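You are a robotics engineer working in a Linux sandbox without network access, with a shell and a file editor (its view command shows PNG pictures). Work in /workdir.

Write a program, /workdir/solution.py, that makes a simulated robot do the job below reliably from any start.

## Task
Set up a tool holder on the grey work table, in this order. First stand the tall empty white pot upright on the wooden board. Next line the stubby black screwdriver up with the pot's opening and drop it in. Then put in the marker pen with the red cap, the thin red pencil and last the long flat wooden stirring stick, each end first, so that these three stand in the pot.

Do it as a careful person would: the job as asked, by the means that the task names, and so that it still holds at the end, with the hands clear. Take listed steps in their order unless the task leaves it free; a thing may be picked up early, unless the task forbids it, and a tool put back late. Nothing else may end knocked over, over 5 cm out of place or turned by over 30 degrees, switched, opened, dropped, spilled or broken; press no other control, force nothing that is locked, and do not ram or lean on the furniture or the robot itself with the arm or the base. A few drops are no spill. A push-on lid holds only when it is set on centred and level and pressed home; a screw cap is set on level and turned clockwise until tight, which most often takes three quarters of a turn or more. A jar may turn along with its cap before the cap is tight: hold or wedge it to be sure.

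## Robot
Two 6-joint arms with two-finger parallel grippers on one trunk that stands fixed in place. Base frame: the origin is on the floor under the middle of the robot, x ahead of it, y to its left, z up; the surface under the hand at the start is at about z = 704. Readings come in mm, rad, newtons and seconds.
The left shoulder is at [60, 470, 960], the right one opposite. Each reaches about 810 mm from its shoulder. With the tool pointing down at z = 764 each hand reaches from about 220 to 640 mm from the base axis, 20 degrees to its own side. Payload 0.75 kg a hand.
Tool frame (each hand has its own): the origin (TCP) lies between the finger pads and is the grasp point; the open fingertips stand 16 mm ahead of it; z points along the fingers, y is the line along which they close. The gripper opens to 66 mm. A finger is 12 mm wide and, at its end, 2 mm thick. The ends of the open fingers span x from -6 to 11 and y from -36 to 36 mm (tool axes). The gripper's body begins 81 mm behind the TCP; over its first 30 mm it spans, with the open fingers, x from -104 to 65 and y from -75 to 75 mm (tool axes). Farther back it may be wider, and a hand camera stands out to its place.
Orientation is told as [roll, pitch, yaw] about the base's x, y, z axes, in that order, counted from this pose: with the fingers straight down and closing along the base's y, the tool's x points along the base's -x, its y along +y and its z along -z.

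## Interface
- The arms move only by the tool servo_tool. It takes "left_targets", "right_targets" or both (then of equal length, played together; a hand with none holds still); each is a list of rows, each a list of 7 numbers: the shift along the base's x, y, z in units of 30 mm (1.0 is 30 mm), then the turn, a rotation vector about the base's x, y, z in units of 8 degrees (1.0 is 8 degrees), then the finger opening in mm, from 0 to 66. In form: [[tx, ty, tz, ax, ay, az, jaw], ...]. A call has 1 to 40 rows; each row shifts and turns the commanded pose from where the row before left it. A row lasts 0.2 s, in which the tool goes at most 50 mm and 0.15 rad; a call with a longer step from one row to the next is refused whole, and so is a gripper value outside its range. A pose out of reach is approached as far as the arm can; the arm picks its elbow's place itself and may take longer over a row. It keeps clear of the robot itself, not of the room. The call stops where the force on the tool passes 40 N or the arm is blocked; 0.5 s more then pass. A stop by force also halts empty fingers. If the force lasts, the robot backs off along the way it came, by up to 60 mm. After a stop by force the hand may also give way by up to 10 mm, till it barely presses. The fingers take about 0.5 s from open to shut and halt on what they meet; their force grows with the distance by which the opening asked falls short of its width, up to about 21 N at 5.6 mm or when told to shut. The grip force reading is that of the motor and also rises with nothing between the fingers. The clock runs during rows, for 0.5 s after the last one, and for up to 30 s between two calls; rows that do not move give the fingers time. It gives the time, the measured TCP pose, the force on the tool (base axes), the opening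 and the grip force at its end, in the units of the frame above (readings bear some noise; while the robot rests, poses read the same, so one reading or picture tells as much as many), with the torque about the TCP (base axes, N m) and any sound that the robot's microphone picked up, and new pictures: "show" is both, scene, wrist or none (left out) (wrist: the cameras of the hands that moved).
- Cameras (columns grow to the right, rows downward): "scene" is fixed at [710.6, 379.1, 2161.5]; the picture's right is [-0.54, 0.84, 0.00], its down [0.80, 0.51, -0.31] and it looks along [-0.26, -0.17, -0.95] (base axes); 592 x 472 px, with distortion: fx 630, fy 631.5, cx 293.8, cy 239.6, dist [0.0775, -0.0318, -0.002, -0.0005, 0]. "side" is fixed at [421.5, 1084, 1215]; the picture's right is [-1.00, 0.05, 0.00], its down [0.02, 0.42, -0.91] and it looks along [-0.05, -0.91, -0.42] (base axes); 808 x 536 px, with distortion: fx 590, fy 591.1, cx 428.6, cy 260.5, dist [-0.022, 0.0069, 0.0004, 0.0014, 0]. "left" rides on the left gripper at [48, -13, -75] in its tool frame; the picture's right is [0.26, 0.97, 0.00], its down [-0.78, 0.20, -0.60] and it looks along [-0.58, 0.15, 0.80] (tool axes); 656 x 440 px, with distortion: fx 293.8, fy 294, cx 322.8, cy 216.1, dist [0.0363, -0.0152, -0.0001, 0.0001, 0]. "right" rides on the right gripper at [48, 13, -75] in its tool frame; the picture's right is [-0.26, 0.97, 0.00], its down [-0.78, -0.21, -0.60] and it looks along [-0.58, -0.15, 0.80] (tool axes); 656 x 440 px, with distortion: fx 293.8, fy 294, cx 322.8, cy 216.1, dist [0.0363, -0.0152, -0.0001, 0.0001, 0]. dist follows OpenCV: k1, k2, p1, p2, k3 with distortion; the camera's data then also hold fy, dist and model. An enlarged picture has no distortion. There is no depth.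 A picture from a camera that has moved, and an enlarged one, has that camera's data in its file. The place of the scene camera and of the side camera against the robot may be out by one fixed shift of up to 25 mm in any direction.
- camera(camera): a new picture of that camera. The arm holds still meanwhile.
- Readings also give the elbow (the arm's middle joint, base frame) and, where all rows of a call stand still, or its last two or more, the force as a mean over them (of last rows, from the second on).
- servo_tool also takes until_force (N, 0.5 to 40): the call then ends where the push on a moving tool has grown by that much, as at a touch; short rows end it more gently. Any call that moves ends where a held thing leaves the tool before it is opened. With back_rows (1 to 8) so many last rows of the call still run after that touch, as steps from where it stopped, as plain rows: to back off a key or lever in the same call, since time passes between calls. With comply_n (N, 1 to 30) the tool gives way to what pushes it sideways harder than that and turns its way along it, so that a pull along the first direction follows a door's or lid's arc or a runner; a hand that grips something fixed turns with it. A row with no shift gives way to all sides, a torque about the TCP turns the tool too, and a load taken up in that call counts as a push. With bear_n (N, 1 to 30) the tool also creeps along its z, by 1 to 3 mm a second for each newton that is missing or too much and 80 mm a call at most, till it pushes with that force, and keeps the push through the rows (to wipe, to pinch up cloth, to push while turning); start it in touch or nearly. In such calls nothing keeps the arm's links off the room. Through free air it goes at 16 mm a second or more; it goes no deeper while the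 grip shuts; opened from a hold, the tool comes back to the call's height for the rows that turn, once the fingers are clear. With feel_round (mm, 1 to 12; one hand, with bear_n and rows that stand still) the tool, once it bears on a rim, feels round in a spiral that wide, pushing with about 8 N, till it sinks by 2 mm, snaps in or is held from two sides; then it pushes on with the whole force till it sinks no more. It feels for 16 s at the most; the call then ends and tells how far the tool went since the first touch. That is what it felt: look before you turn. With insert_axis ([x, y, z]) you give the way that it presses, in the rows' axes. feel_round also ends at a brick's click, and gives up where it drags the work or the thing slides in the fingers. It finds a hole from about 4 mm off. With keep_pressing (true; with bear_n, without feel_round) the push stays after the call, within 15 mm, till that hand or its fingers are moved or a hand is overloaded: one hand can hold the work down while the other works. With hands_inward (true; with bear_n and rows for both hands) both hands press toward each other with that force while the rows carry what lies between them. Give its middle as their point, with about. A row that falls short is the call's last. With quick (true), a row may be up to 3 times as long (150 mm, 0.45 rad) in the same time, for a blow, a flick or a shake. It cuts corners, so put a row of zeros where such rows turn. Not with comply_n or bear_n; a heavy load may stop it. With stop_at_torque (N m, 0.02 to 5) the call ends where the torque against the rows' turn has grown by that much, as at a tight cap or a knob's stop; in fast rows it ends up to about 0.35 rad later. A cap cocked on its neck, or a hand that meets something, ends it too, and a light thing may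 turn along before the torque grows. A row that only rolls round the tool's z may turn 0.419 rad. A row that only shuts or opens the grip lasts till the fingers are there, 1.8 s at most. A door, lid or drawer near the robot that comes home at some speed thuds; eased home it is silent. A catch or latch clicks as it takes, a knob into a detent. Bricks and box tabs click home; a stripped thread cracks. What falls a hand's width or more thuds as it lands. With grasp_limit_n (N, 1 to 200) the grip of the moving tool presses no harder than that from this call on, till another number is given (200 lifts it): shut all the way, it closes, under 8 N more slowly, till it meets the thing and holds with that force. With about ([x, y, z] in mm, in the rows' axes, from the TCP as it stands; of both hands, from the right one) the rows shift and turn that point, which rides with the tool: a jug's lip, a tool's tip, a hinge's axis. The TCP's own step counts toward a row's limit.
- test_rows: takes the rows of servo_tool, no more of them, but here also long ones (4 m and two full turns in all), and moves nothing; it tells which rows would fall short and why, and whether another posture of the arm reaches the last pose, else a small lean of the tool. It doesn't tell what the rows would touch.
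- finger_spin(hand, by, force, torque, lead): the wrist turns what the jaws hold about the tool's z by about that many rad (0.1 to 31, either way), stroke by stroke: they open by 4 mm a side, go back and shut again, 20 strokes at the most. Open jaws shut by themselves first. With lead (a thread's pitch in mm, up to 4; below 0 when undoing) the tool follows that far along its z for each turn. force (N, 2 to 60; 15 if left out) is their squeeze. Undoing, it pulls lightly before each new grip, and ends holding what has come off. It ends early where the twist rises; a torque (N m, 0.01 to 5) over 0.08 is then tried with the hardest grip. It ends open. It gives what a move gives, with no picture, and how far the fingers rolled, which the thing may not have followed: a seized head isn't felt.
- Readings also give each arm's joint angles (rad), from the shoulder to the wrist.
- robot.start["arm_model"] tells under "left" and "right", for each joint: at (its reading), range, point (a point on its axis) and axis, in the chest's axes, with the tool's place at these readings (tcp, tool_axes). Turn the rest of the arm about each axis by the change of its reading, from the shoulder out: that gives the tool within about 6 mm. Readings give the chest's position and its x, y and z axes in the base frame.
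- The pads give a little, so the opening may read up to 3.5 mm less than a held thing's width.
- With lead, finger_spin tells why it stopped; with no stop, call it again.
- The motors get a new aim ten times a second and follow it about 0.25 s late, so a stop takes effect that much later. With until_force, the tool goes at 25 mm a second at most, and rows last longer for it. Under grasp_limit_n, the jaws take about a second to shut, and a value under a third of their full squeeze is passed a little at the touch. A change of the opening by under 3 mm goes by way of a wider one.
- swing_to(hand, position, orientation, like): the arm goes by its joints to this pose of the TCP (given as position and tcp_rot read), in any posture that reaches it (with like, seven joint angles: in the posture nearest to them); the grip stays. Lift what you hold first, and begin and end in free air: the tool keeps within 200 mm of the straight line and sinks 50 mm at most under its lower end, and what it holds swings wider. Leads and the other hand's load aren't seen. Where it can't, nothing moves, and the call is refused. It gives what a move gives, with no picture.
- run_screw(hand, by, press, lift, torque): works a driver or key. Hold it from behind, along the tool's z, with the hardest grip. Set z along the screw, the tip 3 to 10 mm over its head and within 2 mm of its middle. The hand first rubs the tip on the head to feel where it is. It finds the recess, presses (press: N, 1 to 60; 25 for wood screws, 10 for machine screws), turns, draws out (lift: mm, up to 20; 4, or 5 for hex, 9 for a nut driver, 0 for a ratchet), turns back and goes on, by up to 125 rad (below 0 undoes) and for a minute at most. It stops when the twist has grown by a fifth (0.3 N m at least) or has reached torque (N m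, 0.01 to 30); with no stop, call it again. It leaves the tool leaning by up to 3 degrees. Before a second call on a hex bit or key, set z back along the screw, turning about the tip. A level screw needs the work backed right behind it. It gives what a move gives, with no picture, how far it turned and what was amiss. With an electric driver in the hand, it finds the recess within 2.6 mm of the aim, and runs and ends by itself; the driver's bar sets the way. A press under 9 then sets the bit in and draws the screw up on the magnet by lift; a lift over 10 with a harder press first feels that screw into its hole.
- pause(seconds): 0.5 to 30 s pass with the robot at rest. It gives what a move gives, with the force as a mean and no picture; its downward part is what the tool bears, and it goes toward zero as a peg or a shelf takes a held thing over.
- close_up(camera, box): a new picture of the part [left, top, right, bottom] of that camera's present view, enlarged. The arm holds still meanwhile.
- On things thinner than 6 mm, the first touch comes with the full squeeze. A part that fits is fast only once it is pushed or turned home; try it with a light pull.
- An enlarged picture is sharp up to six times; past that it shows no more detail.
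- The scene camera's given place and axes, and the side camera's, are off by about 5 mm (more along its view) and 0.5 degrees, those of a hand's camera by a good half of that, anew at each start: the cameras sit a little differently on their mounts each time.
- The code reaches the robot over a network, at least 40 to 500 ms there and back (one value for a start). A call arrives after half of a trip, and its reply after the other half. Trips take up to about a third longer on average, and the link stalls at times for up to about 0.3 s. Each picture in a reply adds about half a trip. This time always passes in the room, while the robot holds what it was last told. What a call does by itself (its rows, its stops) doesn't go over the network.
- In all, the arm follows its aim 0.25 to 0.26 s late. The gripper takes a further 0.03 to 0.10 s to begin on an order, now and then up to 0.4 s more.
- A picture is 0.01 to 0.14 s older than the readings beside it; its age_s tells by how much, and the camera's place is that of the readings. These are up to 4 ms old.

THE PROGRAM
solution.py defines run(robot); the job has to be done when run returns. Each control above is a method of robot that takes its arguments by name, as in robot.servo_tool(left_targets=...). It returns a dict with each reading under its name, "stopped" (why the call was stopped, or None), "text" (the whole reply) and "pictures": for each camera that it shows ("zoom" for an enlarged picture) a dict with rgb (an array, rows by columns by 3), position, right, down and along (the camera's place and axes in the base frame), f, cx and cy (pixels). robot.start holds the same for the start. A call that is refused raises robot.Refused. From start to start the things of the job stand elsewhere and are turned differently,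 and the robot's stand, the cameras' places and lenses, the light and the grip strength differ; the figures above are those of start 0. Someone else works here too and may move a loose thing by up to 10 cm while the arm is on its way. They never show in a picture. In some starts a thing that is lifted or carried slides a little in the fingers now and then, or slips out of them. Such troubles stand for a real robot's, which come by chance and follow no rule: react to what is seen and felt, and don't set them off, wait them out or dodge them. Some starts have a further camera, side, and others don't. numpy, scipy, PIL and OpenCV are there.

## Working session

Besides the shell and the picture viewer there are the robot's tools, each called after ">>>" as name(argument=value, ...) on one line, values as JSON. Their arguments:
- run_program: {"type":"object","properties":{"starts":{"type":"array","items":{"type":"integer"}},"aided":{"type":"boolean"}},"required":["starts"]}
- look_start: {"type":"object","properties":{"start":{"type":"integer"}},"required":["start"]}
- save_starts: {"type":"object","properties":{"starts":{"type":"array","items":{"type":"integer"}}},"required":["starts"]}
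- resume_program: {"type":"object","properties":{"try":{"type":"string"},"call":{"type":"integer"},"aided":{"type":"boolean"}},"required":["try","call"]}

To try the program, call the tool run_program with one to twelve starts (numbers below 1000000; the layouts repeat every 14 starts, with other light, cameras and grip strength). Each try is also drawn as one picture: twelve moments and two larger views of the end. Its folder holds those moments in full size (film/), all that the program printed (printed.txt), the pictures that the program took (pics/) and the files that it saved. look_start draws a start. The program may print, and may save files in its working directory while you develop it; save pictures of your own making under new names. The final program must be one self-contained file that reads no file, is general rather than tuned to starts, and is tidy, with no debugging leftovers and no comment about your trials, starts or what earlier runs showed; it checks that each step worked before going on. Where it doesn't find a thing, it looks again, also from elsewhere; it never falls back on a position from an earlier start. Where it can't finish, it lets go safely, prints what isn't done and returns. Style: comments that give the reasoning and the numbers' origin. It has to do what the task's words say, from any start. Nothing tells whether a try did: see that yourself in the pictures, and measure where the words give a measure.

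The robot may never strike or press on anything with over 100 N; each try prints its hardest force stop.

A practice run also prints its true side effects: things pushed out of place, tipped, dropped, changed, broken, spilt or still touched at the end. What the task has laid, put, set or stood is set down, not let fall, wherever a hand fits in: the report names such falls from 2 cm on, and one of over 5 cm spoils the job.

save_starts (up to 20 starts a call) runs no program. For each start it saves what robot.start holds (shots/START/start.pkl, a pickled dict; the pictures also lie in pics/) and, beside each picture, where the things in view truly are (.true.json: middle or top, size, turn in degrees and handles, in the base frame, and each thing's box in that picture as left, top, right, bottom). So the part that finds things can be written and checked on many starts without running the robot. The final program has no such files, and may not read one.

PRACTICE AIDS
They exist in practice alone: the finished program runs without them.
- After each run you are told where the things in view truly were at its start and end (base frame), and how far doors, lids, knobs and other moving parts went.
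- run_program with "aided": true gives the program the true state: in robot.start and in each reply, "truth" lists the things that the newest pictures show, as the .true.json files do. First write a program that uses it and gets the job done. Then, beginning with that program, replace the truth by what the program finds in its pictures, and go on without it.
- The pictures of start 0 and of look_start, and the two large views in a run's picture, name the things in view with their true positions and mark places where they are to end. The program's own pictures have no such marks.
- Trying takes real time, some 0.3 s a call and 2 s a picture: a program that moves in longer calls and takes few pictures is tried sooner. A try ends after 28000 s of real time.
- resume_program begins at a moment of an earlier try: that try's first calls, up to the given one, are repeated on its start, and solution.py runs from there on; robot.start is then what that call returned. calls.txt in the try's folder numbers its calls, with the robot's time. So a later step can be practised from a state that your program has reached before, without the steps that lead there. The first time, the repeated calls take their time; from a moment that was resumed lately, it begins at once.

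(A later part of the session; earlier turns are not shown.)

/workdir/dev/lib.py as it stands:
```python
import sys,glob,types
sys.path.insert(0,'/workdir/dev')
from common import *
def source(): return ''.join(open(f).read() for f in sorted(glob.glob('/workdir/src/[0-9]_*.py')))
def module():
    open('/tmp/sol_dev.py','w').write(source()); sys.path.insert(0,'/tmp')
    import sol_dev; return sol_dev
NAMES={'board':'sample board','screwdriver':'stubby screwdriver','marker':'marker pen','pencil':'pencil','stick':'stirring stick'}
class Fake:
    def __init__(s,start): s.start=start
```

```bash
cd /workdir; cat src/4_plan.py
```

```text
# ---------------------------------------------------------------------------------- planning

PARKED = np.array([-0.3, -0.5, 1.9, 0.0, 1.6, 0.0])     # folded up, out of the scene camera's way
CARRY_HEIGHT = 50.0         # of the pot's foot: clears anything that lies on the table
PINCH_DEPTH = 28.0          # of the fingertips below the rim
HOVER = 48.0                # of the fingertips for the last look, well over the joints' sag
JAW_PLAYS = ((13.0, 0.0), (7.0, 0.6))   # (gap beside a thing as the fingers come down, its cost)
FALLS = (0, 6, 12, 17, 30)  # heights over the pot's floor at which a thing may be let go
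BACK_OFF = 35.0             # takes the fingertips past the thing that they have let go
SIGHT = unit(np.array([-0.4, 0.0, 1.0]))        # a sight line that passes clear of the fingers


def slanted(azimuth, slant):
    """Tool axes with the fingers slanted from straight down towards the camera's side."""
    return about_z(azimuth + np.pi) @ about_y(np.pi + slant)


def backed_off(tools):
    return tools @ pose(position=-BACK_OFF * UP)


def cheapest(costs, count):
    order = np.argsort(costs)[:count]
    return order[np.isfinite(costs[order])]


class Room:
    """Where everything was last seen, and the space that this leaves."""

    def __init__(self, arms):
        self.shoulders = [arm.shoulder for arm in arms]
        self.board = None           # pose of its middle
        self.pot = None             # middle of its foot
        self.things = {}            # shape: pose of its middle
        self.failed = []            # tool poses at which a pinch has failed
        self.top = self.clutter = np.zeros((1, 1))      # maps of the work area, from map_table

    def map_table(self, view):
        """Note where the table top is, and where it shows something that is no part of the job."""
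        bare, seen = view.plan_view(view.colours["table"], TABLE, WORK_AREA, MAP_CELL)
        bare = cv2.morphologyEx((bare > 0.5).astype(np.uint8), cv2.MORPH_OPEN, np.ones((5, 5)))
        self.top = cv2.fillConvexPoly(np.zeros_like(bare), cv2.convexHull(cv2.findNonZero(bare)), 1)
        cells = grid(*map(np.arange, bare.shape), [0]) * MAP_CELL + [*WORK_AREA[0], TABLE]
        # In a slanting view the pot and its shadow cover the table far beyond its foot.
        known = ((self.from_things(cells) < 30) | (inside_board(self.board, cells) > -30)
                 | within(self.pot, 160)(cells)).reshape(bare.shape)
        odd = ((self.top > bare) & (seen > 0) & ~known).astype(np.float32)
        self.clutter = cv2.morphologyEx(odd, cv2.MORPH_OPEN, np.ones((4, 4)))

    @staticmethod
    def look_up(chart, points):
        cells = np.moveaxis((points[..., :2] - WORK_AREA[0]) / MAP_CELL, -1, 0)
        return map_coordinates(chart, cells, order=0)

    def on_open_table(self, points):
        return (self.look_up(self.top, points) > 0) & ~within(self.pot, POT_RIM_RADIUS)(points)

    def from_thing(self, shape, points):
        offset = points - self.things[shape][:3, 3]
        x = offset @ self.things[shape][:3, 0]
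        square = np.abs(np.einsum("...i,...i", offset, offset) - x**2)
        return np.minimum.reduce([np.sqrt(square + (x - x.clip(start, end))**2) - radius
                                  for start, end, radius in shape.profile])

    def from_things(self, points, without=None):
        gaps = [self.from_thing(shape, points) for shape in self.things if shape is not without]
        return np.minimum.reduce(gaps + [np.full(points.shape[:-1], 1e3)])

    def from_pot(self, points):
        if self.pot is None:
            return np.full(points.shape[:-1], 1e3)
        x, y, z = np.moveaxis(points - self.pot, -1, 0)
        return np.hypot(np.hypot(x, y) - wall_radius(z), shortfall(POT_HEIGHT, z)) - POT_WALL / 2

    def from_holder(self, points):
        """Distance from the pot and all that stands in it."""
        contents = [self.from_thing(shape, points) for shape in filter(self.in_pot, TOOLS)]
        return np.minimum.reduce([self.from_pot(points)] + contents)

    def from_robot(self, points):
        x, y, z = np.moveaxis(points, -1, 0)
        plate = np.hypot(shortfall(PLATFORM_FRONT, x), shortfall(PLATFORM_TOP, z))
        return np.minimum.reduce([plate] + [np.hypot(x - s[0], y - s[1]) - 100
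                                            for s in self.shoulders])

    def clearance(self, points, without=None):
        """Least distance of each set of points from all but the table and the board."""
        return np.minimum.reduce([self.from_things(points, without), self.from_pot(points),
                                  self.from_robot(points)]).min(axis=-1)

    def headroom(self, points):
        """Height over whatever lies flat, with unknown things taken as 120 mm tall."""
        unknown = TABLE + 120 * self.look_up(self.clutter, points)
        return points[..., 2] - np.maximum(support_height(self.board, points), unknown)

    def crowding(self, points):
        """Cost of reaching in among unknown things; never infinite, as they may be mere stains."""
        return shortfall(self.headroom(points), -3).mean(axis=-1)

    def in_pot(self, shape):
        return (shape in self.things and
                np.linalg.norm(self.things[shape][:2, 3] - self.pot[:2]) < POT_RIM_RADIUS)

    def move_pot(self, pot):
        """Note a new place of the pot; what is in it goes along."""
        for shape in [s for s in self.things if self.pot is not None and self.in_pot(s)]:
            self.things[shape] = shifted(self.things[shape], pot - self.pot)
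        self.pot = pot


def plan_route(arm, room, goal, load):
    """Joint waypoints to a goal: direct if clear, else raised or turned aside at either end.

    The margin of 75 mm covers the 30 to 40 mm by which the soft joints trail below their command,
    and the corners that they cut. Next to an end that is tighter, the gap only has to grow. The
    pot tips easily, so its gap is judged on its own and no other tight spot can excuse it.
    """
    points = np.vstack([arm.hand_points(arm.jaw, 25), load])
    detours = grid([0, -0.25, 0.25], [0, -0.1, -0.2, -0.35, -0.55], [0], [0], [0], [0])
    routes = []
    for pair in sorted(product(detours, repeat=2), key=lambda pair: np.abs(pair).sum()):
        corners = np.array([arm.joints, arm.joints + pair[0], goal + pair[1], goal])
        corners[1:3, 1] = corners[1:3, 1].clip(min=PARKED[1])
        path = np.vstack([np.linspace(a, b, count) for a, b, count
                          in zip(corners, corners[1:], (10, 50, 10))])
        swept = transform(arm.tool_pose(path), points)
        gaps = np.stack([np.minimum(room.clearance(swept), room.headroom(swept).min(axis=1)),
                         room.from_holder(swept).min(axis=1)], -1)
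        way = np.linalg.norm(np.diff(swept, axis=0), axis=-1).mean(axis=1)
        way = np.r_[0, np.cumsum(way)][:, None]
        wanted = np.minimum(gaps[0] + 0.3 * way, gaps[-1] + 0.3 * (way[-1] - way)).clip(max=79) - 4
        routes.append(((gaps - wanted).min(), corners))
        if routes[-1][0] >= 0:
            break
    spare, waypoints = max(routes, key=lambda route: route[0])
    if spare < -25:
        raise Setback("no clear way for the arm")
    return waypoints


def viewpoints(arm, room, target, distance):
    """Tool poses from which the hand's camera sees the target, with their costs."""
    axes = slanted(*grid(circle(24), np.arange(-28, 53, 10) * DEG).T)
    tools = pose(axes, target - axes @ (distance * SIGHT + arm.camera_mount[:3, 3]))
    points = transform(tools, arm.hand_points(OPEN, 25))
    free = np.minimum(room.clearance(points), room.headroom(points).min(axis=1))
    return tools, arm.strain(tools[None]) + tightness(free, 45, 70)


def plan_look(arms, room, target, distance, subject, unlike):
    """Arm and tool pose for a look at the target from above, if asked turned against a view.

    The fingers are kept from hiding the subject's points, as far as the arm's reach allows.
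    """
    options, subject = [], np.vstack([target, *subject])
    for arm, farther in product(arms, (0, 50, 100, 150)):
        tools, costs = viewpoints(arm, room, target, distance + farther)
        hidden = 1 - arm.outlook.shows(transform(np.linalg.inv(tools), subject))
        oblique = np.arccos(np.clip(-tools[:, 2, :3] @ SIGHT, -1, 1))
        detour = np.abs(arm.solve(tools) - arm.joints)
        costs += 10 * hidden + (oblique / 0.35) ** 2 + 0.3 * detour.max(axis=1) + farther / 100
        if unlike is not None:      # so that the fingers hide other parts
            costs += 3 * (tools[:, :3, 1] @ unlike.camera[:3, 0]) ** 2
        options.append((costs.min(), arm, tools[costs.argmin()]))
    cost, arm, tool = min(options, key=lambda option: option[0])
    if np.isinf(cost):
        raise Setback("no viewpoint within reach")
    return arm, tool


def plan_calibration(arm, room, count=6):
    """Views of the board whose postures differ most, since that tells the joints' errors apart."""
    tools, costs = viewpoints(arm, room, room.board[:3, 3], 320)
    lowest = transform(tools, arm.hand_points(OPEN, 25))[..., 2].min(axis=1)
    postures = arm.solve(tools[(costs < 0.8) & (lowest > TABLE + POT_HEIGHT + 50)])
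    if len(postures) < count:
        raise Setback("the board is out of reach")
    weights = np.array([3, 3, 2, 2, 2, 1])      # evens out the joints' ranges over these views
    chosen = [postures[np.abs(postures[:, 3:] - arm.joints[3:]).max(axis=1).argmin()]]
    while len(chosen) < count:
        apart = np.linalg.norm((postures[:, None] - chosen) * weights, axis=-1).min(axis=1)
        chosen.append(postures[apart.argmax()])
    return sorted(chosen, key=lambda q: q[5])


def plan_pot(arms, room):
    """Arm and tool poses (from the pot's foot) at both ends of the move, and where it ends.

    The pot is too wide for the jaws, so they pinch its wall. Leaning the fingers within the
    wall's plane, or stopping short of the board's middle, adds reach where that is needed.
    """
    taper = np.arctan2(POT_RIM_RADIUS - POT_FLOOR_RADIUS, POT_HEIGHT - POT_FLOOR)
    where, flip, lean, spin, short = grid(circle(24), [-1, 1], np.arange(-30, 31, 15) * DEG,
                                          np.arange(-90, 91, 30) * DEG, [0, 12, 24]).T
    axes = about_y(np.pi + taper) @ about_z(flip * np.pi / 2) @ about_y(lean)
    height = POT_HEIGHT - PINCH_DEPTH
    grips = pose(axes, [wall_radius(height), 0, height] - FINGERTIP[2] * axes[..., 2])
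    first, last = pose(about_z(where)) @ grips, pose(about_z(where + spin)) @ grips
    options = []
    for arm in arms:
        middle = room.board[:3, 3] + BOARD[2] / 2 * UP
        targets = middle + short[:, None] * unit((arm.shoulder - middle) * [1, 1, 0])
        path = np.array([shifted(tools, place + rise * UP) for rise in (0, CARRY_HEIGHT + 25)
                         for tools, place in ((first, room.pot), (last, targets))])
        costs = arm.strain(path) + 2 * lean**2 + 0.1 * spin**2 + short / 30
        for i in cheapest(costs, 150):
            points = transform(path[:2, i], arm.hand_points(OPEN, 25))
            options.append((costs[i] + room.crowding(points).sum()
                            + tightness(room.from_robot(points).min(), 15, 50)
                            + tightness(room.from_things(points).min(), 0, 20),
                            arm, first[i], last[i], targets[i]))
    if not options or np.isinf(min(option[0] for option in options)):
        raise Setback("no arm reaches both the pot and the board")
    return min(options, key=lambda option: option[0])[1:]


def stances(shape):
    """Poses in which a thing may be let go, +x end first, in a pot at the origin; with costs."""
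    if shape is SCREWDRIVER:
        # In the opening, with its handle over the middle and as low as the hand allows. Tilted
        # by 20 degrees it lands with its tip near the wall and has room to lie down.
        heights, axis = np.arange(100, 171, 10), heading(0.0, 20 * DEG)
        middles = heights[:, None] * UP - shape.grip * axis
        return along(middles, np.tile(-axis, (len(heights), 1))), (heights - 100) / 40
    # With its foot on the floor and its top just short of the wall. Leaning by about 17 degrees
    # and squarely to the wall, it does not slide off. It has to be let go past the tilt at which
    # it would still stand on its end, or it may rock back and topple across the pot.
    askew = [0] if shape is MARKER else [-12, 0, 12]        # the round marker would roll off
    x, y, gap = grid(np.arange(-12, 37, 6), askew, [3, 6, 9, 14]).T
    foot, azimuth = np.c_[x, y], np.zeros(len(x))
    lean = lean_angle(shape, foot, azimuth)
    tilt = lean - gap / POT_HEIGHT
    costs = (((lean - 17 * DEG) / (14 * DEG)) ** 2 + np.abs(gap - 6) / 30 + np.abs(y) / 60
             + 2 * ramp(tilt - shape.height / shape.length, 8 * DEG, -3 * DEG) ** 2)
    return standing(shape, np.zeros(3), foot, azimuth, tilt, 1), costs


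def places_in_pot(shape, room):
    """The stances, the turns round the pot's axis, and the cost of each pair of these."""
    poses, costs = stances(shape)
    turns = pose(about_z(circle(24)), room.pot)
    if shape is SCREWDRIVER:
        # It will lie across the floor with its handle on the side that it leans to. The side
        # away from the marker's arm has to stay free: there that arm stands the marker best.
        marker = room.things.get(MARKER, turns[0])[:3, 3]
        shoulder = min(room.shoulders, key=lambda point: np.linalg.norm(point - marker))
        away = unit((room.pot - shoulder) * [1, 1, 0])
        return poses, turns, costs[:, None] + 3 * ramp(turns[:, :3, 0] @ away, -0.4, 1) ** 2
    centres, radii = shape.spheres()
    points = transform(turns @ poses[:, None], centres)
    way_down = np.array([points + rise * UP for rise in range(0, 150, 10)])
    costs = np.tile(costs[:, None], len(turns))
    for other in filter(room.in_pot, TOOLS):
        # The hand is good to about 5 mm. What stands gets twice the berth, as a touch upsets it.
        gaps = (room.from_thing(other, way_down) - radii).min(axis=(0, -1))
        costs += 5 * tightness(gaps, -6, 14 if other is SCREWDRIVER else 30)
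    return poses, turns, costs - costs.min(initial=1e3)


@dataclass
class Grip:
    """A way to hold a long thing."""
    arm: Arm
    shape: Shape
    end: int                # +1 or -1: the end that goes in first
    tool: np.ndarray        # the tool's pose in the thing's frame
    bend: int               # of the wrist, which cannot change while the thing is held
    cost: float

    @property
    def load(self):
        """Points along the held thing, in the tool frame."""
        return transform(np.linalg.inv(self.tool), self.shape.spheres()[0])

    def approach(self, place):
        """Tool poses over the lying thing: at the pinch, just above it, and for the last look."""
        rises = 0, self.shape.height / 2 + 15, self.shape.height / 2 + HOVER
        return np.array([shifted(place @ self.tool, rise * UP) for rise in rises])

    def opening(self, room, place):
        """Cost of coming down over the lying thing, and the opening of the jaws to do it with."""
        path, options = self.approach(place), []
        for play, cost in JAW_PLAYS:
            jaw = self.shape.width + 2 * play
            points = transform(path, self.arm.hand_points(jaw, 11))
            # Fingers that land on the board's edge can still take a thing that stands out above it.
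            for margin, penalty in ((7, 2.0), (1, 4.0 if self.shape.height > BOARD[2] else np.inf)):
                cost += penalty if np.any(support_height(room.board, points[0], margin)
                                          > points[0, :, 2].clip(min=TABLE) + 5) else 0
            options.append((cost + room.crowding(points[0])
                            + 3 * tightness(room.clearance(points, self.shape).min(), -1, 16), jaw))
        return min(options)

    def picking_cost(self, room, place):
        path = self.approach(place)
        # A pinch within 45 mm or 35 degrees of one that has failed is likely to fail too.
        failures = sum(np.linalg.norm((tool - path[0]) * [50, 50, 50, 1]) < 45
                       for tool in room.failed)
        cost = self.cost + self.arm.strain(path, self.bend) + 2 * failures
        return cost + self.opening(room, place)[0] if np.isfinite(cost) else cost

    def foot_height(self, tool):
        foot = np.array([[self.end * self.shape.length / 2, 0, 0]])
        return transform(tool @ np.linalg.inv(self.tool), foot)[..., 0, 2]

    def over_rim(self, room, release):
        """The pose straight above the release pose at which the thing's foot clears the rim."""
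        rise = room.pot[2] + POT_HEIGHT + 35 - self.foot_height(release)
        return shifted(release, np.multiply.outer(rise, UP))


def all_grips(arms, shape):
    """Flipped, the camera looks along the table rather than down on it, which is second best.
    Leaning the hand sideways adds reach but lifts one fingertip, which is the last resort."""
    grips, ends = [], (1,) if shape is SCREWDRIVER else (1, -1)
    for arm, end, (rank, slant), flipped, lean in product(arms, ends, enumerate(shape.slants),
                                                          (0, 1), (0, -1, 1)):
        axes = slanted(np.pi * (end < 0), slant * DEG)
        tip = np.array([-end * shape.grip, 0, shape.grip_height - shape.height / 2])
        tool = (pose(turn([lean * 15 * DEG, 0, 0])) @ pose(axes, tip - axes @ FINGERTIP)
                @ pose(about_z(np.pi * flipped)))
        cost = 0.2 * rank + 0.5 * flipped + 1.5 * abs(lean)
        grips += [Grip(arm, shape, end, tool, bend, cost) for bend in (1, -1)]
    return grips


def plan_release(room, grip, fall, poses, turns, costs):
    """Cheapest tool pose that puts the held thing `fall` above one of the places, with its cost."""
    hand = grip.arm.hand_points(grip.shape.release_jaw, 11)
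    # Only the short marker takes the fingertips into the pot, as near to the wall as itself.
    leeway = 6 * (hand[:, 2] > -10) * (grip.shape is MARKER)
    rolls = turn(np.multiply.outer(circle(24), [1.0, 0, 0])) @ about_z(np.pi * (grip.end < 0))
    useful = cheapest(costs.min(axis=1), 45)
    tools = shifted(poses[useful, None] @ pose(rolls) @ grip.tool, fall * UP)
    # The pot is round, so the hand's gap to it is the same for all turns.
    gaps = (room.from_pot(transform(tools, hand) + room.pot) + leeway).min(axis=-1)
    stance, roll = np.nonzero(gaps >= 8)
    if not len(stance):
        return np.inf, None
    tools = (turns @ tools[stance, roll, None]).reshape(-1, 4, 4)
    # With its edge to the rim, the flat stick would twist round and fall across the pot.
    edge_on = 5 * np.sin(circle(24)) ** 2 * (grip.shape is STICK)
    hand_costs = 2 * tightness(gaps, 8, 14) + edge_on
    costs = (costs[useful[stance]] + hand_costs[stance, roll, None]).ravel()
    path = np.array([tools, backed_off(tools), grip.over_rim(room, tools)])
    costs = costs + grip.arm.strain(path, grip.bend)
    best = np.inf, None
    for i in cheapest(costs, 400):
        if costs[i] < best[0]:
            points = transform(np.array([*path[:2, i], shifted(tools[i], 25 * UP)]), hand)
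            gap = min(room.from_things(points, grip.shape).min(), room.from_robot(points).min(),
                      room.from_pot(points[1:]).min() + 8)
            best = min(best, (costs[i] + 3 * tightness(gap, 4, 20), tools[i]), key=lambda b: b[0])
    return best


def plan_grip(arms, room, shape):
    """The grip that is best for picking a thing up and letting it go: cost, grip, release pose."""
    options, places = [], places_in_pot(shape, room)
    for grip in all_grips(arms, shape):
        cost = grip.picking_cost(room, room.things[shape])
        # Only where the hand does not fit in is a thing let go above the floor.
        options += [(cost + 1.2 * (fall / 10) ** 1.5, grip, fall) for fall in FALLS]
    best = np.inf, None, None
    for cost, grip, fall in sorted(options, key=lambda option: option[0]):
        if cost + 0.3 < best[0]:
            more, release = plan_release(room, grip, fall, *places)
            if cost + more < best[0]:
                best = cost + more, grip, release
    return best


def plan_regrip(arms, room, shape):
    """Where to lay an awkward thing so as to grip it better: cost, the grip till there, place."""
    here, grips = room.things[shape], all_grips(arms, shape)
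    x, y, azimuth = grid(*[np.arange(-256, 257, 32) + at for at in here[:2, 3]], circle(18)).T
    spots = lying(shape, None)(np.c_[x, y, azimuth])
    # The thing and the fingers round it need a patch of bare table.
    patch = transform(spots, shape.patch(26))
    spots = spots[(room.on_open_table(patch) & (room.headroom(patch) > 0)
                   & (inside_board(room.board, patch) < 0)).all(axis=1)
                  & (room.clearance(patch, shape) > 15)]
    places = places_in_pot(shape, room)
    reach = np.array([grip.arm.strain(grip.approach(spots), grip.bend) for grip in grips]).T
    # Any grip will do to take it there; from there, only the plain ones are worth the detour.
    first = reach + [grip.picking_cost(room, here) - grip.cost for grip in grips]
    second = reach + [grip.cost + plan_release(room, grip, 0, *places)[0]
                      if grip.cost < 1 else np.inf for grip in grips]
    costs = (first.min(axis=1) + second.min(axis=1)
             + np.linalg.norm(spots[:, :3, 3] - here[:3, 3], axis=1) / 200
             + 0.3 * (1 - spots[:, :3, 0] @ here[:3, 0]))
    best = np.inf, None, None
    for i in cheapest(costs, 40):
        pair = first[i].argmin(), second[i].argmin()
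        cramped = sum(grips[k].picking_cost(room, spots[i]) - grips[k].cost - reach[i, k]
                      for k in pair)
        best = min(best, (costs[i] + cramped, grips[pair[0]], spots[i]), key=lambda b: b[0])
    return best
```

```bash
cd /workdir; cat src/3_vision.py; cat dev/harness.py; cat dev/ed.py; cat dev/n.sh
```

```text
# ------------------------------------------------------------------------------------ vision

def camera_pose(picture):
    axes = np.stack([picture["right"], picture["down"], picture["along"]], -1)
    return pose(Rotation.from_matrix(axes).as_matrix(), np.asarray(picture["position"], float))


def in_work_area(points):
    return np.all((points[..., :2] > WORK_AREA[0]) & (points[..., :2] < WORK_AREA[1]), axis=-1)


class View:
    """An undistorted picture with its camera pose and maps of the colours that matter."""

    def __init__(self, picture, camera, solids=(), board=None):
        self.camera = camera
        self.focal = np.array([picture["f"], picture.get("fy", picture["f"])])
        self.centre = np.array([picture["cx"], picture["cy"]])
        image = np.asarray(picture["rgb"], np.float32)
        self.size = np.array(image.shape[1::-1])
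        if picture.get("dist") is not None:
            matrix = np.diag([*self.focal, 1.0])
            matrix[:2, 2] = self.centre
            image = cv2.undistort(image, matrix, np.asarray(picture["dist"], float))
        self.seen = np.pad(np.ones(self.size[::-1] - 12, np.uint8), 6)
        self.hide(solids)

        # Differences of log channels, taken against the table, do not depend on exposure or
        # colour cast. In these terms the stick has red 0.055 and yellow 0.12, the board 0.12
        # and 0.18, red lacquer 0.6 and 0 (0.15 in glare), and the black handle light -0.8.
        r, g, b = np.moveaxis(np.log(cv2.GaussianBlur(image, (0, 0), 0.7) + 8), -1, 0)
        tones = np.stack([(r + g + b) / 3, r - g, g - b], -1)
        self.light, red, yellow = np.moveaxis(tones - self.table_tone(tones, board), -1, 0)
        self.warmth = red + yellow
        is_red = ramp(red - 0.8 * np.maximum(yellow, 0), 0.06, 0.2)
        wood = (ramp(yellow + red / 2, 0.05, 0.11) * ramp(yellow, 0.5, 0.35) * (1 - is_red)
                * ramp(self.light, -1.6, -1.3))
        pale, lit = wood * ramp(red, 0.12, 0.09), ramp(self.light, -0.9, -0.6)
        self.colours = {
            "red": is_red, "wood": wood * lit, "pale": pale * lit, "pale in shade": pale,
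            "dark": ramp(self.light, -0.4, -0.65) * ramp(red, -0.09, -0.04) * ramp(red, 0.3, 0.15),
            "white": ramp(self.warmth, 0.08, 0.03) * ramp(self.light, -0.8, -0.5),
            "table": (np.hypot(red, yellow) < 0.07) * ramp(self.light, -0.6, -0.4)}

    def table_tone(self, tones, board):
        """The commonest tone among the brighter pixels that fall on the bare work area."""
        pixels = grid(np.arange(0, self.size[0], 4), np.arange(0, self.size[1], 4))
        u, v = pixels.astype(int).T
        ground = self.on_plane(pixels, TABLE)
        bare = in_work_area(ground) & (self.seen[v, u] > 0)
        if board is not None:
            bare &= inside_board(board, ground) < -30
        samples = tones[v, u][bare if bare.sum() > 200 else self.seen[v, u] > 0]
        samples = samples[samples[:, 0] > np.percentile(samples[:, 0], 80) - 0.4]
        trials = samples[::len(samples) // 100 + 1, None, 1:]
        alike = np.linalg.norm(samples[:, 1:] - trials, axis=-1) < 0.035
        return np.median(samples[alike[alike.sum(axis=1).argmax()]], axis=0)

    def hide(self, solids):
        """Mark what lies behind these convex solids as unseen, with 2 mm to spare."""
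        spare = 2 * np.vstack([np.eye(3), -np.eye(3)])
        for corners in solids:
            points = (corners[:, None] + spare).reshape(-1, 3)
            points = points[(points - self.camera[:3, 3]) @ self.camera[:3, 2] > 8]
            if len(points) > 2:
                hull = cv2.convexHull(self.project(points).astype(np.int32))
                cv2.fillConvexPoly(self.seen, hull, 0)

    def project(self, points):
        local = (points - self.camera[:3, 3]) @ self.camera[:3, :3]
        return local[..., :2] / np.maximum(local[..., 2:], 1.0) * self.focal + self.centre

    def on_plane(self, pixels, height):
        rays = np.c_[(pixels - self.centre) / self.focal, np.ones(len(pixels))]
        rays = rays @ self.camera[:3, :3].T
        eye = self.camera[:3, 3]
        return eye + rays * (height - eye[2]) / rays[:, 2:].clip(max=-1e-3)

    @staticmethod
    def sample(image, pixels, order=1):
        return map_coordinates(image, [pixels[..., 1], pixels[..., 0]], np.float32, order=order)

    def shows(self, points):
        """The share of each set of points that is in sight."""
        return self.sample(self.seen, self.project(points), 0).mean(axis=-1)

    def plan_view(self, image, height, area, cell):
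        """The image laid on a level plane (rows along x), and where it was seen."""
        axes = [np.arange(low, high, cell) for low, high in area.T]
        pixels = self.project(grid(*axes, [height])).reshape(len(axes[0]), len(axes[1]), 2)
        return self.sample(image, pixels), self.sample(self.seen, pixels, 0)


def agreement(shape, view, poses):
    """How well each pose explains the picture: 1 at best, 0 if hidden, below 0 if absent."""
    middle, axis = poses[:, :3, 3], poses[:, :3, 0]
    # A round thing shows its width square to the sight line.
    square = np.cross(axis, unit(middle - view.camera[:3, 3]))
    across = poses[:, :3, 1] if shape is BOARD_SHAPE else unit(square)
    total = np.zeros(len(poses))
    for colour, weight, spots in shape.marks:
        pixels = view.project(middle[:, None] + spots @ np.stack([axis, across], 1))
        value = view.sample(view.colours[colour], pixels)
        if weight > 0:                  # a miss counts half, since glare can bleach a colour
            value = 1.5 * value - 0.5
        total += weight * (value * view.sample(view.seen, pixels, 0)).mean(axis=1)
    # Seen end on, to within some 6 degrees, all marks fall on one spot and prove nothing.
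    return total * ramp(np.linalg.norm(square, axis=1), 0.04, 0.12)


def best_fit(shape, view, trials, to_pose):
    """Refine the most promising of the trials (x, y, angle); returns agreement and pose."""
    def rate(parameters):
        return agreement(shape, view, to_pose(parameters))

    if not len(trials):
        return -1.0, None
    batches = np.array_split(trials, len(trials) // 8000 + 1)       # to keep the memory small
    scores = np.concatenate([rate(batch) for batch in batches])
    noise, results = np.random.default_rng(0), []
    for _ in range(4):
        guess = trials[scores.argmax()]
        scores[np.all(np.abs(trials - guess) < [25, 25, 0.5], axis=1)] = -np.inf
        for spread in (1.0, 0.7, 0.5, 0.35, 0.25, 0.15):
            cloud = guess + spread * noise.normal(size=(150, 3)) * [5, 5, 4 * DEG]
            guess = cloud[np.argsort(-rate(cloud))[:15]].mean(axis=0)
        results.append((rate(guess[None])[0], to_pose(guess[None])[0]))
    return max(results, key=lambda result: result[0])


def lying(shape, board):
    """Turns (x, y, azimuth) into the pose of the thing lying on the table or the board.

    With its middle off the board and one end over it, it slopes up over the board's edge.
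    """
    x = np.linspace(-0.5, 0.5, 9) * shape.length

    def to_pose(p):
        direction = heading(p[:, 2])
        steps = support_height(board, p[:, None, :2] + x[:, None] * direction[:, None, :2]) - TABLE
        slopes = (steps - steps[:, [4]]).clip(min=0) / (np.abs(x) + shape.length / 2)
        slope = slopes.max(axis=1)
        height = TABLE + steps[:, 4] + (slope * shape.length + shape.height) / 2
        rise = slope * np.sign(x[slopes.argmax(axis=1)])
        return along(np.c_[p[:, :2], height], unit(direction + rise[:, None] * UP))
    return to_pose


def find_lying(shape, view, board, allowed):
    """Best place of a lying thing among the allowed ones, tried from all spots of its colour."""
    colour, key_x = shape.key
    pixels = np.argwhere((view.colours[colour] > 0.6) & (view.seen > 0))[:, ::-1]
    spots = view.on_plane(pixels, TABLE + shape.height)
    # No wider than the gap between present and absent marks, so some trial fits it squarely.
    cell = 12 if shape is BOARD_SHAPE else np.clip(shape.width / 3, 4, 6)
    spots = np.unique(np.round(spots[allowed(spots), :2] / cell), axis=0) * cell
    index, azimuth = grid(np.arange(len(spots)), circle(72)).T
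    trials = np.c_[spots[index.astype(int)] - key_x * heading(azimuth)[:, :2], azimuth]
    return best_fit(shape, view, trials, lying(shape, board))


def refind_lying(shape, view, board, place, reach):
    """Best place of a lying thing that is turned much as at `place` and within reach of it."""
    shifts = np.arange(-reach, reach + 1, 6)
    trials = grid(shifts, shifts, [0]) + [*place[:2, 3], np.arctan2(place[1, 0], place[0, 0])]
    return best_fit(shape, view, trials, lying(shape, board))


def find_in_pot(shape, view, pot, known=None):
    """Best place of a thing within the pot: leaning, upright or, if it fits, lying flat."""
    feet = grid(np.arange(-48, 49, 6), np.arange(-48, 49, 6), [POT_FLOOR])
    feet = feet[np.hypot(feet[:, 0], feet[:, 1]) < 49]
    # The floor lies in deep shade, so black is told from the floor's own brightness.
    view = copy(view)
    black, floor = np.percentile(view.sample(view.light, view.project(pot + feet)), [12, 65])
    view.colours = dict(view.colours, dark=ramp(view.light, floor, min(black, floor - 0.3)))
    looks = replace(shape, marks=shape.standing_marks or shape.marks)

    def leaning(end, p):
        return standing(shape, pot, p[:, :2], p[:, 2], lean_angle(shape, p[:, :2], p[:, 2]), end)

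    def upright(end, p):
        return standing(shape, pot, p[:, :2], p[:, 2], np.zeros(len(p)), end)

    def flat(p):
        """The floor is hardly wider than the thing is long: 8 mm of play along it, 20 across."""
        offset = np.c_[p[:, :2].clip([-8, -20], [8, 20]), np.zeros(len(p))]
        middle = pot + (POT_FLOOR + shape.height / 2) * UP
        return pose(about_z(p[:, 2]), middle) @ pose(position=offset)

    index, azimuth = grid(np.arange(len(feet)), circle(90)).T
    trials = np.c_[feet[index.astype(int), :2], azimuth]
    fits = [best_fit(looks, view, trials, partial(leaning, end)) for end in (1, -1)]
    if shape is MARKER:         # its ends are wide enough to stand on
        fits += [best_fit(looks, view, feet, partial(upright, end)) for end in (1, -1)]
    if shape is SCREWDRIVER:
        # Lying is far more likely, and most of all as it lay before others covered it in part.
        fits = ([(score - 0.3, place) for score, place in fits] if known is None
                else [(1.3 * agreement(looks, view, known[None])[0], known)])
        fits.append(best_fit(looks, view, grid([-4, 4], range(-15, 16, 6), circle(90)), flat))
    return max(fits, key=lambda fit: fit[0])


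def find_pot(view, board, area):
    """The pot's rim is a thin bright ring of known size; returns its strength and the pot's foot.

    The strength is the share of the ring's visible part that stands out by 5 % or more from its
    surroundings. The pot may stand on the table or on the board, so both heights are tried, and
    three radii allow for an error in the camera's height.
    """
    area, margin = np.round(area), int(POT_RIM_RADIUS) + 8
    wider, inner = area + [[-margin], [margin]], np.s_[margin:-margin, margin:-margin]
    steps = np.arange(-margin, margin + 1)
    middles = grid(*[np.arange(low, high) for low, high in area.T])
    found = []
    for height in (TABLE, TABLE + BOARD[2]):
        light, seen = view.plan_view(view.light, height + POT_HEIGHT, wider, 1)
        seen = cv2.erode(seen, np.ones((7, 7)))
        ridge = np.clip((light - cv2.GaussianBlur(light, (0, 0), 3.5)) / 0.05, -1, 1)
        ridge *= light > -0.4       # the rim is white, so sheen on dark things does not count
        supported = support_height(board, middles) == height
        for radius in POT_RIM_RADIUS + np.array([-1.5, 0, 1.5]):
            ring = np.exp(-(np.hypot(steps, steps[:, None]) - radius) ** 2)
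            total, share = (cv2.filter2D(image, -1, ring / ring.sum())[inner]
                            for image in (ridge * seen, seen))
            strength = (total / share.clip(0.5)).ravel() * supported
            found.append((strength.max(), np.r_[middles[strength.argmax()], height]))
    return max(found, key=lambda pot: pot[0])


def board_edges(view, board, reach):
    """Points of the board's outline (own frame), the pixels where they show, and edge normals."""
    t, found = np.linspace(-0.9, 0.9, 30)[:, None], []
    for normal in np.array([[1, 0, 0], [-1, 0, 0], [0, 1, 0], [0, -1, 0]]):
        points = (normal + t * np.cross(UP, normal)) * BOARD / 2
        outward = board[:3, :3] @ normal
        # Where the camera sees a side face, the outline is that face's lower edge.
        sees_side = outward @ (view.camera[:3, 3] - transform(board, points)[0]) > 0
        points[:, 2] = -BOARD[2] / 2 if sees_side else BOARD[2] / 2
        world = transform(board, points)
        pixels = view.project(world)
        tangent = unit(pixels[-1] - pixels[0])
        across = np.array([-tangent[1], tangent[0]])
        across *= np.sign(across @ (view.project(world[0] + outward) - pixels[0]))
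        scan = pixels[:, None] + np.arange(-reach, reach + 0.1, 0.2)[:, None] * across
        drop = (view.sample(view.warmth, scan - 1.5 * across)
                - view.sample(view.warmth, scan + 1.5 * across))
        edge = scan[np.arange(len(scan)), drop.argmax(axis=1)]
        good = ((view.sample(view.seen, scan, 0).min(axis=1) > 0) & (drop.max(axis=1) > 0.06)
                & (view.sample(view.colours["wood"], edge - 4 * across) > 0.5))
        found.append(np.c_[points, edge, np.tile(across, (len(edge), 1))][good])
    return np.vstack(found)


def edge_misses(view, board, edges):
    pixels = view.project(transform(board, edges[:, :3]))
    return np.sum((pixels - edges[:, 3:5]) * edges[:, 5:], axis=1)


def nudge(six):
    """A small change of pose: three shifts, then a rotation vector."""
    return pose(turn(six[3:]), six[:3])


def trace_board(view, board, spread):
    """Fit the board's outline, starting from a rough pose; returns the pose and the edge points.

    All six freedoms are fitted, since the camera may be off as well. The pose changes about
    the camera, by about `spread` (three mm, three rad) at the most.
    """
    change, edges = np.zeros(6), np.zeros((0, 7))

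    def moved(x):
        return view.camera @ nudge(x * spread) @ np.linalg.inv(view.camera) @ board

    # The search narrows in three rounds, and spans fewer pixels where the board shows small.
    pixels_per_mm = view.focal[0] / np.linalg.norm(view.camera[:3, 3] - board[:3, 3])
    scale = np.clip(0.5 + 0.4 * pixels_per_mm, 0.6, 1.0)
    for reach in (12, 6, 3):
        edges = board_edges(view, moved(change), scale * reach)
        if len(edges) < 25:
            break
        change = least_squares(lambda x: np.r_[edge_misses(view, moved(x), edges), x], change,
                               loss="cauchy", f_scale=reach / 4).x
    return moved(change), edges

# ---- development harness (not part of the final program)
import pickle as _pickle, builtins as _builtins, traceback as _traceback
_LOG=[]; _NOTES=open('notes.txt','w')
np.set_printoptions(precision=2,suppress=True,linewidth=170)
def note(*a): print(*a,file=_NOTES,flush=True)
def _push(h,r):
    a=copy([a for a in _JOB[-1].arms if a.side==h][0]); a.reading=r; return a.push
def _short(t): return '%s %s y%s t%s %s;'%(t['name'].split()[-1][:5],np.array(t['centre']).astype(int),t.get('yaw'),t.get('tilt'),np.array(t.get('foot_top_z',[])).astype(int))
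def peek(job,arm,tag):
    job.hand_view(arm)
    note('PEEK',tag,*[_short(t) for t in _LOG[-1][2].get('truth') or [] if 'board' not in t['name'] and 'centre' in t and np.hypot(*(t['centre'][:2]-job.room.pot[:2]))<110])
class _Proxy:
    def __init__(s,r):
        s._r=r; s.Refused=r.Refused; s.start={k:v for k,v in r.start.items() if k!='truth'}; _LOG.append(('start',{},r.start))
    def __getattr__(s,n):
        def call(**k):
            try: r=getattr(s._r,n)(**k)
            except s._r.Refused as e:
                _LOG.append((n,k,{'refused':str(e)})); note('#%d'%(len(_LOG)-1),n,'REFUSED',e,np.array(k.get('like',[]))); raise
            _LOG.append((n,k,r))
            h=k.get('hand') or ('left' if 'left_targets' in k else 'right' if 'right_targets' in k else None)
            if h: note('  #%d'%(len(_LOG)-1),n,h[0],len(k.get(h+'_targets',[])),'t%.1f'%r['t'],np.array(r[h+'_position']).round(0),np.delete(r[h+'_joint angles'],2),'F',np.array(r[h+'_ft_force']).round(0),'P%.1f'%_push(h,r),'w',r[h+'_gripper_width'],(r['stopped'] or '').replace('; the commanded pose now lies on the row\'s line, as far along as the tool got','').replace('the force on the tool changed by as much as was asked','TOUCH'),'OUTOFREACH' if 'out of reach' in r['text'] else '')
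            else: note('  #%d'%(len(_LOG)-1),n,k)
            return {a:b for a,b in r.items() if a!='truth'}
        return call
_VIEWS=[]; _init=View.__init__; _JOB=[]; _jinit=Job.__init__
def _job_init(s,r): _jinit(s,r); _JOB.append(s)
Job.__init__=_job_init
def _view_init(s,picture,camera,solids=(),board=None):
    import sys; _init(s,picture,camera,solids,board); f=sys._getframe(2); stack=[]
    if not _JOB: return
    while f and f.f_code.co_name!='run': stack.append(f.f_code.co_name); f=f.f_back
    r=_JOB[-1].room
    _VIEWS.append(dict(call=len(_LOG)-1,picture=picture,camera=camera,solids=solids,board=board,stack=stack,pot=r.pot,things={k.name:v for k,v in r.things.items()},truth=_LOG[-1][2].get('truth'),offsets=[a.offsets for a in _JOB[-1].arms]))
    g=getattr(_JOB[-1],'grip',None); tr=_LOG[-1][2].get('truth') or []
    for t in tr:
        if g is not None and g.arm.jaw==0 and g.shape.name in t['name']:
            P=g.arm.tool@np.linalg.inv(g.tool); R=g.arm.tool[:3,:3]
            note('HELD',t['name'],'middle off (tool axes)',(np.array(t['centre'])-P[:3,3])@R,'tilt',t.get('tilt'),'expected %.0f'%np.degrees(np.arcsin(abs(P[2,0]))),'z',t.get('foot_top_z'))
        if 'inspect' in stack and any(k.name in t['name'] for k in TOOLS) and np.hypot(*(t['centre'][:2]-r.pot[:2]))<90 or t['name']=='mixing pot' and ('inspect' in stack or 'carry_pot' in stack):
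            note('TRUE',t['name'],t['centre'],'yaw',t.get('yaw'),'tilt',t.get('tilt'),t.get('foot_top_z'))
View.__init__=_view_init
_STATES=[]; _RESUME=None
def _wrap(name):
    f=getattr(Job,name)
    def g(s,*a):
        global _RESUME
        key=a[0].name if a else name
        if _RESUME:
            if _RESUME['key']!=key: return
            st,_RESUME=_RESUME,None
            for arm,(o,c,m) in zip(s.arms,st['arms']): arm.offsets,arm.camera_error,arm.camera_mount=o,c,m
            by={t.name:t for t in TOOLS}
            s.scene_fix=st['fix']; s.room.board=st['board']; s.room.pot=st['pot']; s.room.things={by[k]:v for k,v in st['things'].items()}; s.lifted=[by[k] for k in st['lifted']]
        _STATES.append(dict(key=key,call=sum('refused' not in r for _,_,r in _LOG)-1,arms=[(x.offsets,x.camera_error,x.camera_mount) for x in s.arms],fix=s.scene_fix,board=s.room.board,pot=s.room.pot,things={k.name:v for k,v in s.room.things.items()},lifted=[k.name for k in s.lifted]))
        note('=====',key); note('STATE',len(_STATES)-1,key,'call',_STATES[-1]['call'])
        return f(s,*a)
    setattr(Job,name,g)
for _n in ('calibrate','stand_pot','put_in'): _wrap(_n)
def _after(owner,name,report,before=None):
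    f=owner[name] if isinstance(owner,dict) else getattr(owner,name)
    def g(*a,**k):
        import sys; who=sys._getframe(1).f_code.co_name
        if before: before(who,*a)
        r=f(*a,**k); report(who,r,*a); return r
    owner.__setitem__(name,g) if isinstance(owner,dict) else setattr(owner,name,g)
def _pl(p): return '' if p is None else '%s %s'%(p[:3,3],p[:3,0])
_G=globals()
_after(_G,'find_pot',lambda w,r,*a: note('survey pot' if w=='survey' else 'refind pot' if w=='refind_pot' else 'hover pot',*r))
_after(_G,'find_lying',lambda w,r,s,*a: note('survey' if w in('survey','recheck_board') else w,s.name,r[0],_pl(r[1])))
_after(_G,'refind_lying',lambda w,r,s,v,b,p,*a: note('low look',s.name,r[0],(np.linalg.inv(p)@r[1])[:3,3]))
_after(_G,'find_in_pot',lambda w,r,s,*a: note('in pot',s.name,r[0],_pl(r[1])))
_after(_G,'plan_regrip',lambda w,r,*a: note('REGRIP?',r[0],_pl(r[2])))
_after(_G,'plan_grip',lambda w,r,a,room,s: note('PLAN',s.name,*(['none'] if r[1] is None else [r[1].arm.side,'cost %.2f'%r[0],'end',r[1].end,'slant %.0f lean %.0f'%tuple(np.degrees(np.arcsin((room.things[s]@r[1].tool)[2,:2]))),'goal',_pl(r[2]@np.linalg.inv(r[1].tool))])))
_after(Arm,'lower',lambda w,r,*a: note({'lower_into_pot':'insert','pick_up':'touch'}.get(w,w),r))
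_after(Job,'pick_up',lambda *a: None,lambda w,j,g: setattr(j,'grip',g))
def print(*a,**k):
    _builtins.print(*a,**k)
    if not k: note('!!!!!',*a)
_run=run
def run(robot):
    try: _run(_Proxy(robot))
    except Exception: note(_traceback.format_exc()); raise
    finally:
        _pickle.dump(_STATES,open('states.pkl','wb'))
        for v in _VIEWS: v['picture']=dict(v['picture'],rgb=cv2.imencode('.jpg',np.asarray(v['picture']['rgb'])[:,:,::-1],[cv2.IMWRITE_JPEG_QUALITY,96,cv2.IMWRITE_JPEG_SAMPLING_FACTOR,cv2.IMWRITE_JPEG_SAMPLING_FACTOR_444])[1])
        _pickle.dump(([(n,k,{a:b for a,b in r.items() if a!='pictures'}) for n,k,r in _LOG],_VIEWS),open('log.pkl','wb'))
def sub(f,a,b):
    s=open(f).read(); assert s.count(a)==1,(f,a,s.count(a)); open(f,'w').write(s.replace(a,b))
def between(f,a,b,new):
    s=open(f).read(); i=s.index(a); j=s.index(b,i) if b else len(s); open(f,'w').write(s[:i]+new+s[j:])
B,A,V,P,J=['/workdir/src/'+n for n in('1_base.py','2_arm.py','3_vision.py','4_plan.py','5_job.py')]
# n.sh run from-pattern [lines]
cut -c1-${W:-165} /workdir/runs/$1/notes.txt | grep -v "swing_to [lr] 0" | grep -v "camera {" | grep -v "^survey" | grep -v "^board check" | sed 's/servo_tool //; s/  */ /g' | awk "/$2/{p=1} p" | head -${3:-60}
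```

```bash
cd /workdir/runs/022_start79; ls; cat printed.txt; ls pics | tr '\n' ' '; echo; sed -n 205,256p calls.txt | cut -c1-260
```

```text
calls.txt
film
film.png
pics
printed.txt
solution.py
Setback while putting in the marker: stopped in row 2 (right hand): the force on the tool passed its limit at 40 N (the readings are from after the stop); the commanded pose is now the measured one
000_left.json 000_left.png 000_right.json 000_right.png 000_scene.json 000_scene.png 000_side.json 000_side.png 008_scene.json 008_scene.png 012_left.json 012_left.png 016_left.json 016_left.png 019_left.json 019_left.png 023_left.json 023_left.png 028_left.json 028_left.png 031_left.json 031_left.png 040_right.json 040_right.png 043_right.json 043_right.png 048_right.json 048_right.png 053_right.json 053_right.png 057_right.json 057_right.png 061_right.json 061_right.png 066_scene.json 066_scene.png 067_zoom.json 067_zoom.png 068_scene.json 068_scene.png 072_left.json 072_left.png 077_left.json 077_left.png 094_zoom.json 094_zoom.png 112_left.json 112_left.png 117_scene.json 117_scene.png 120_right.json 120_right.png 125_right.json 125_right.png 145_zoom.json 145_zoom.png 170_right.json 170_right.png 174_scene.json 174_scene.png 178_right.json 178_right.png 182_right.json 182_right.png 205_scene.json 205_scene.png 209_right.json 209_right.png 215_right.json 215_right.png 252_scene.json 252_scene.png 256_right.json 256_right.png 260_right.json 260_right.png 283_zoom.json 283_zoom.png 307_right.json 307_right.png 312_scene.json 312_scene.png 316_right.json 316_right.png 323_right.json 323_right.png 341_zoom.json 341_zoom.png 365_right.json 365_right.png 369_scene.json 369_scene.png 372_left.json 372_left.png 375_left.json 375_left.png 395_zoom.json 395_zoom.png 426_right.json 426_right.png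 
205 232.6 s servo_tool
206 234.0 s swing_to
207 234.9 s swing_to
208 236.1 s servo_tool
209 237.1 s servo_tool
210 238.1 s servo_tool
211 238.9 s servo_tool
212 239.8 s servo_tool
213 240.6 s servo_tool
214 242.2 s servo_tool
215 244.4 s servo_tool
216 245.6 s servo_tool
217 246.7 s swing_to
218 247.9 s swing_to
219 249.1 s swing_to
220 249.2 s camera
221 251.8 s swing_to
222 253.0 s swing_to
223 254.3 s swing_to
224 254.3 s camera
225 255.9 s swing_to
226 257.1 s swing_to
227 258.0 s servo_tool
228 258.1 s camera
229 259.4 s servo_tool
230 260.4 s servo_tool
231 261.4 s servo_tool
232 262.3 s servo_tool
233 263.1 s servo_tool
234 264.0 s servo_tool
235 264.8 s servo_tool
236 265.6 s servo_tool
237 266.3 s servo_tool
238 267.1 s servo_tool
239 268.3 s servo_tool
240 270.7 s servo_tool
241 271.9 s servo_tool
242 273.2 s swing_to
243 274.8 s swing_to
244 276.4 s swing_to
245 277.3 s swing_to
246 278.2 s servo_tool
247 279.1 s servo_tool
248 279.9 s servo_tool
249 279.9 s close_up
250 281.1 s servo_tool
251 281.9 s servo_tool
252 285.4 s servo_tool
253 286.6 s servo_tool
254 287.4 s servo_tool
255 288.6 s servo_tool
256 289.8 s servo_tool
```

```bash
cd /workdir; cat dev/replay.py; cat dev/track.py; cat dev/gaps.py
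```

```text
import sys,pickle
log,V=pickle.load(open('/workdir/runs/%s/log.pkl'%sys.argv[1],'rb')); a,b=map(int,sys.argv[2:4])
calls=[]
for n,k,r in log[a:b]:
    if n=='servo_tool':
        (key,rows),=k.items()
        for i in range(0,len(rows),4): calls.append((n,{key:rows[i:i+4]}))
    elif n=='swing_to' and 'refused' not in r: calls.append((n,k))
print('resume at call',sum('refused' not in r for _,_,r in log[:a])-1)
open('/workdir/solution.py','w').write('''CALLS=%r
def run(robot):
    last={}
    for n,k in CALLS:
        r=getattr(robot,n)(**k); h=k.get('hand') or list(k)[0].split('_')[0]
        c=robot.camera(camera='scene'); out=[]
        for t in c['truth']:
            if any(w in t['name'] for w in('mixing pot','screwdriver','pen','stick')):
                key=(tuple(int(x) for x in t['centre']),t.get('yaw'),t.get('tilt'),t.get('foot_top_z'))
                if last.get(t['name'])!=key: out.append('%%s %%s'%%(t['name'].split()[-1],key)); last[t['name']]=key
        print(r[h+'_position'],r[h+'_ft_force'],*out)
'''%calls)
import sys,pickle,numpy as np
log,V=pickle.load(open('/workdir/runs/%s/log.pkl'%sys.argv[1],'rb')); last={}
st={v['call']:v['stack'] for v in V}
for i,(n,k,r) in enumerate(log):
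    if i not in st or i<int(sys.argv[2]): continue
    out=[]
    for t in r.get('truth') or []:
        if 'centre' not in t or not any(w in t['name'] for w in ('mixing','sample board','screwd','marker','pencil','stirring')): continue
        key=(tuple(int(x) for x in t['centre']),t.get('yaw'),t.get('tilt'))
        if last.get(t['name'])!=key: out.append('%s %s'%(t['name'].split()[-1],key)); last[t['name']]=key
    print(i,k.get('camera'),'/'.join(st[i][:2]),'pen seen' if any('marker' in t['name'] for t in r.get('truth') or []) else '',*out)
import sys; sys.path.insert(0,'/workdir/dev')
from lib import *; import pickle
S=module(); run=sys.argv[1]; a0,a1=map(int,sys.argv[2:4])
log,V=pickle.load(open('runs/%s/log.pkl'%run,'rb')); st=pickle.load(open('runs/%s/states.pkl'%run,'rb'))[-1]
d,T=load(6); d=dict(d,**{k:v for k,v in log[0][2].items() if k!='pictures'})
arms={h:S.Arm(Fake(d),h) for h in('left','right')}; room=S.Room(arms.values())
for a,(o,c,m) in zip(arms.values(),st['arms']): a.offsets,a.camera_error,a.camera_mount=o,c,m
by={t.name:t for t in S.TOOLS}
v=[v for v in V if v['call']<=a0][-1]
room.board=st['board']; room.pot=v['pot']; room.things={by[k]:x for k,x in v['things'].items()}; last={}
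for i in range(a0,a1):
    n,k,r=log[i]; h=k.get('hand') or next((x for x in arms if x+'_targets' in k),None)
    if not h or 'refused' in r: continue
    a=arms[h]; a.reading=r; P=S.transform(a.tool_pose(np.linspace(last.get(h,a.joints),a.joints,10)),a.hand_points(a.opening,8)); last[h]=a.joints
    print(i,n[:5],h[0],a.tool[:3,3].round(),'w%.0f'%a.opening,'pot %.0f'%room.from_pot(P).min(),*['%s %.0f'%(s.name[:3],room.from_thing(s,P).min()) for s in room.things])
```

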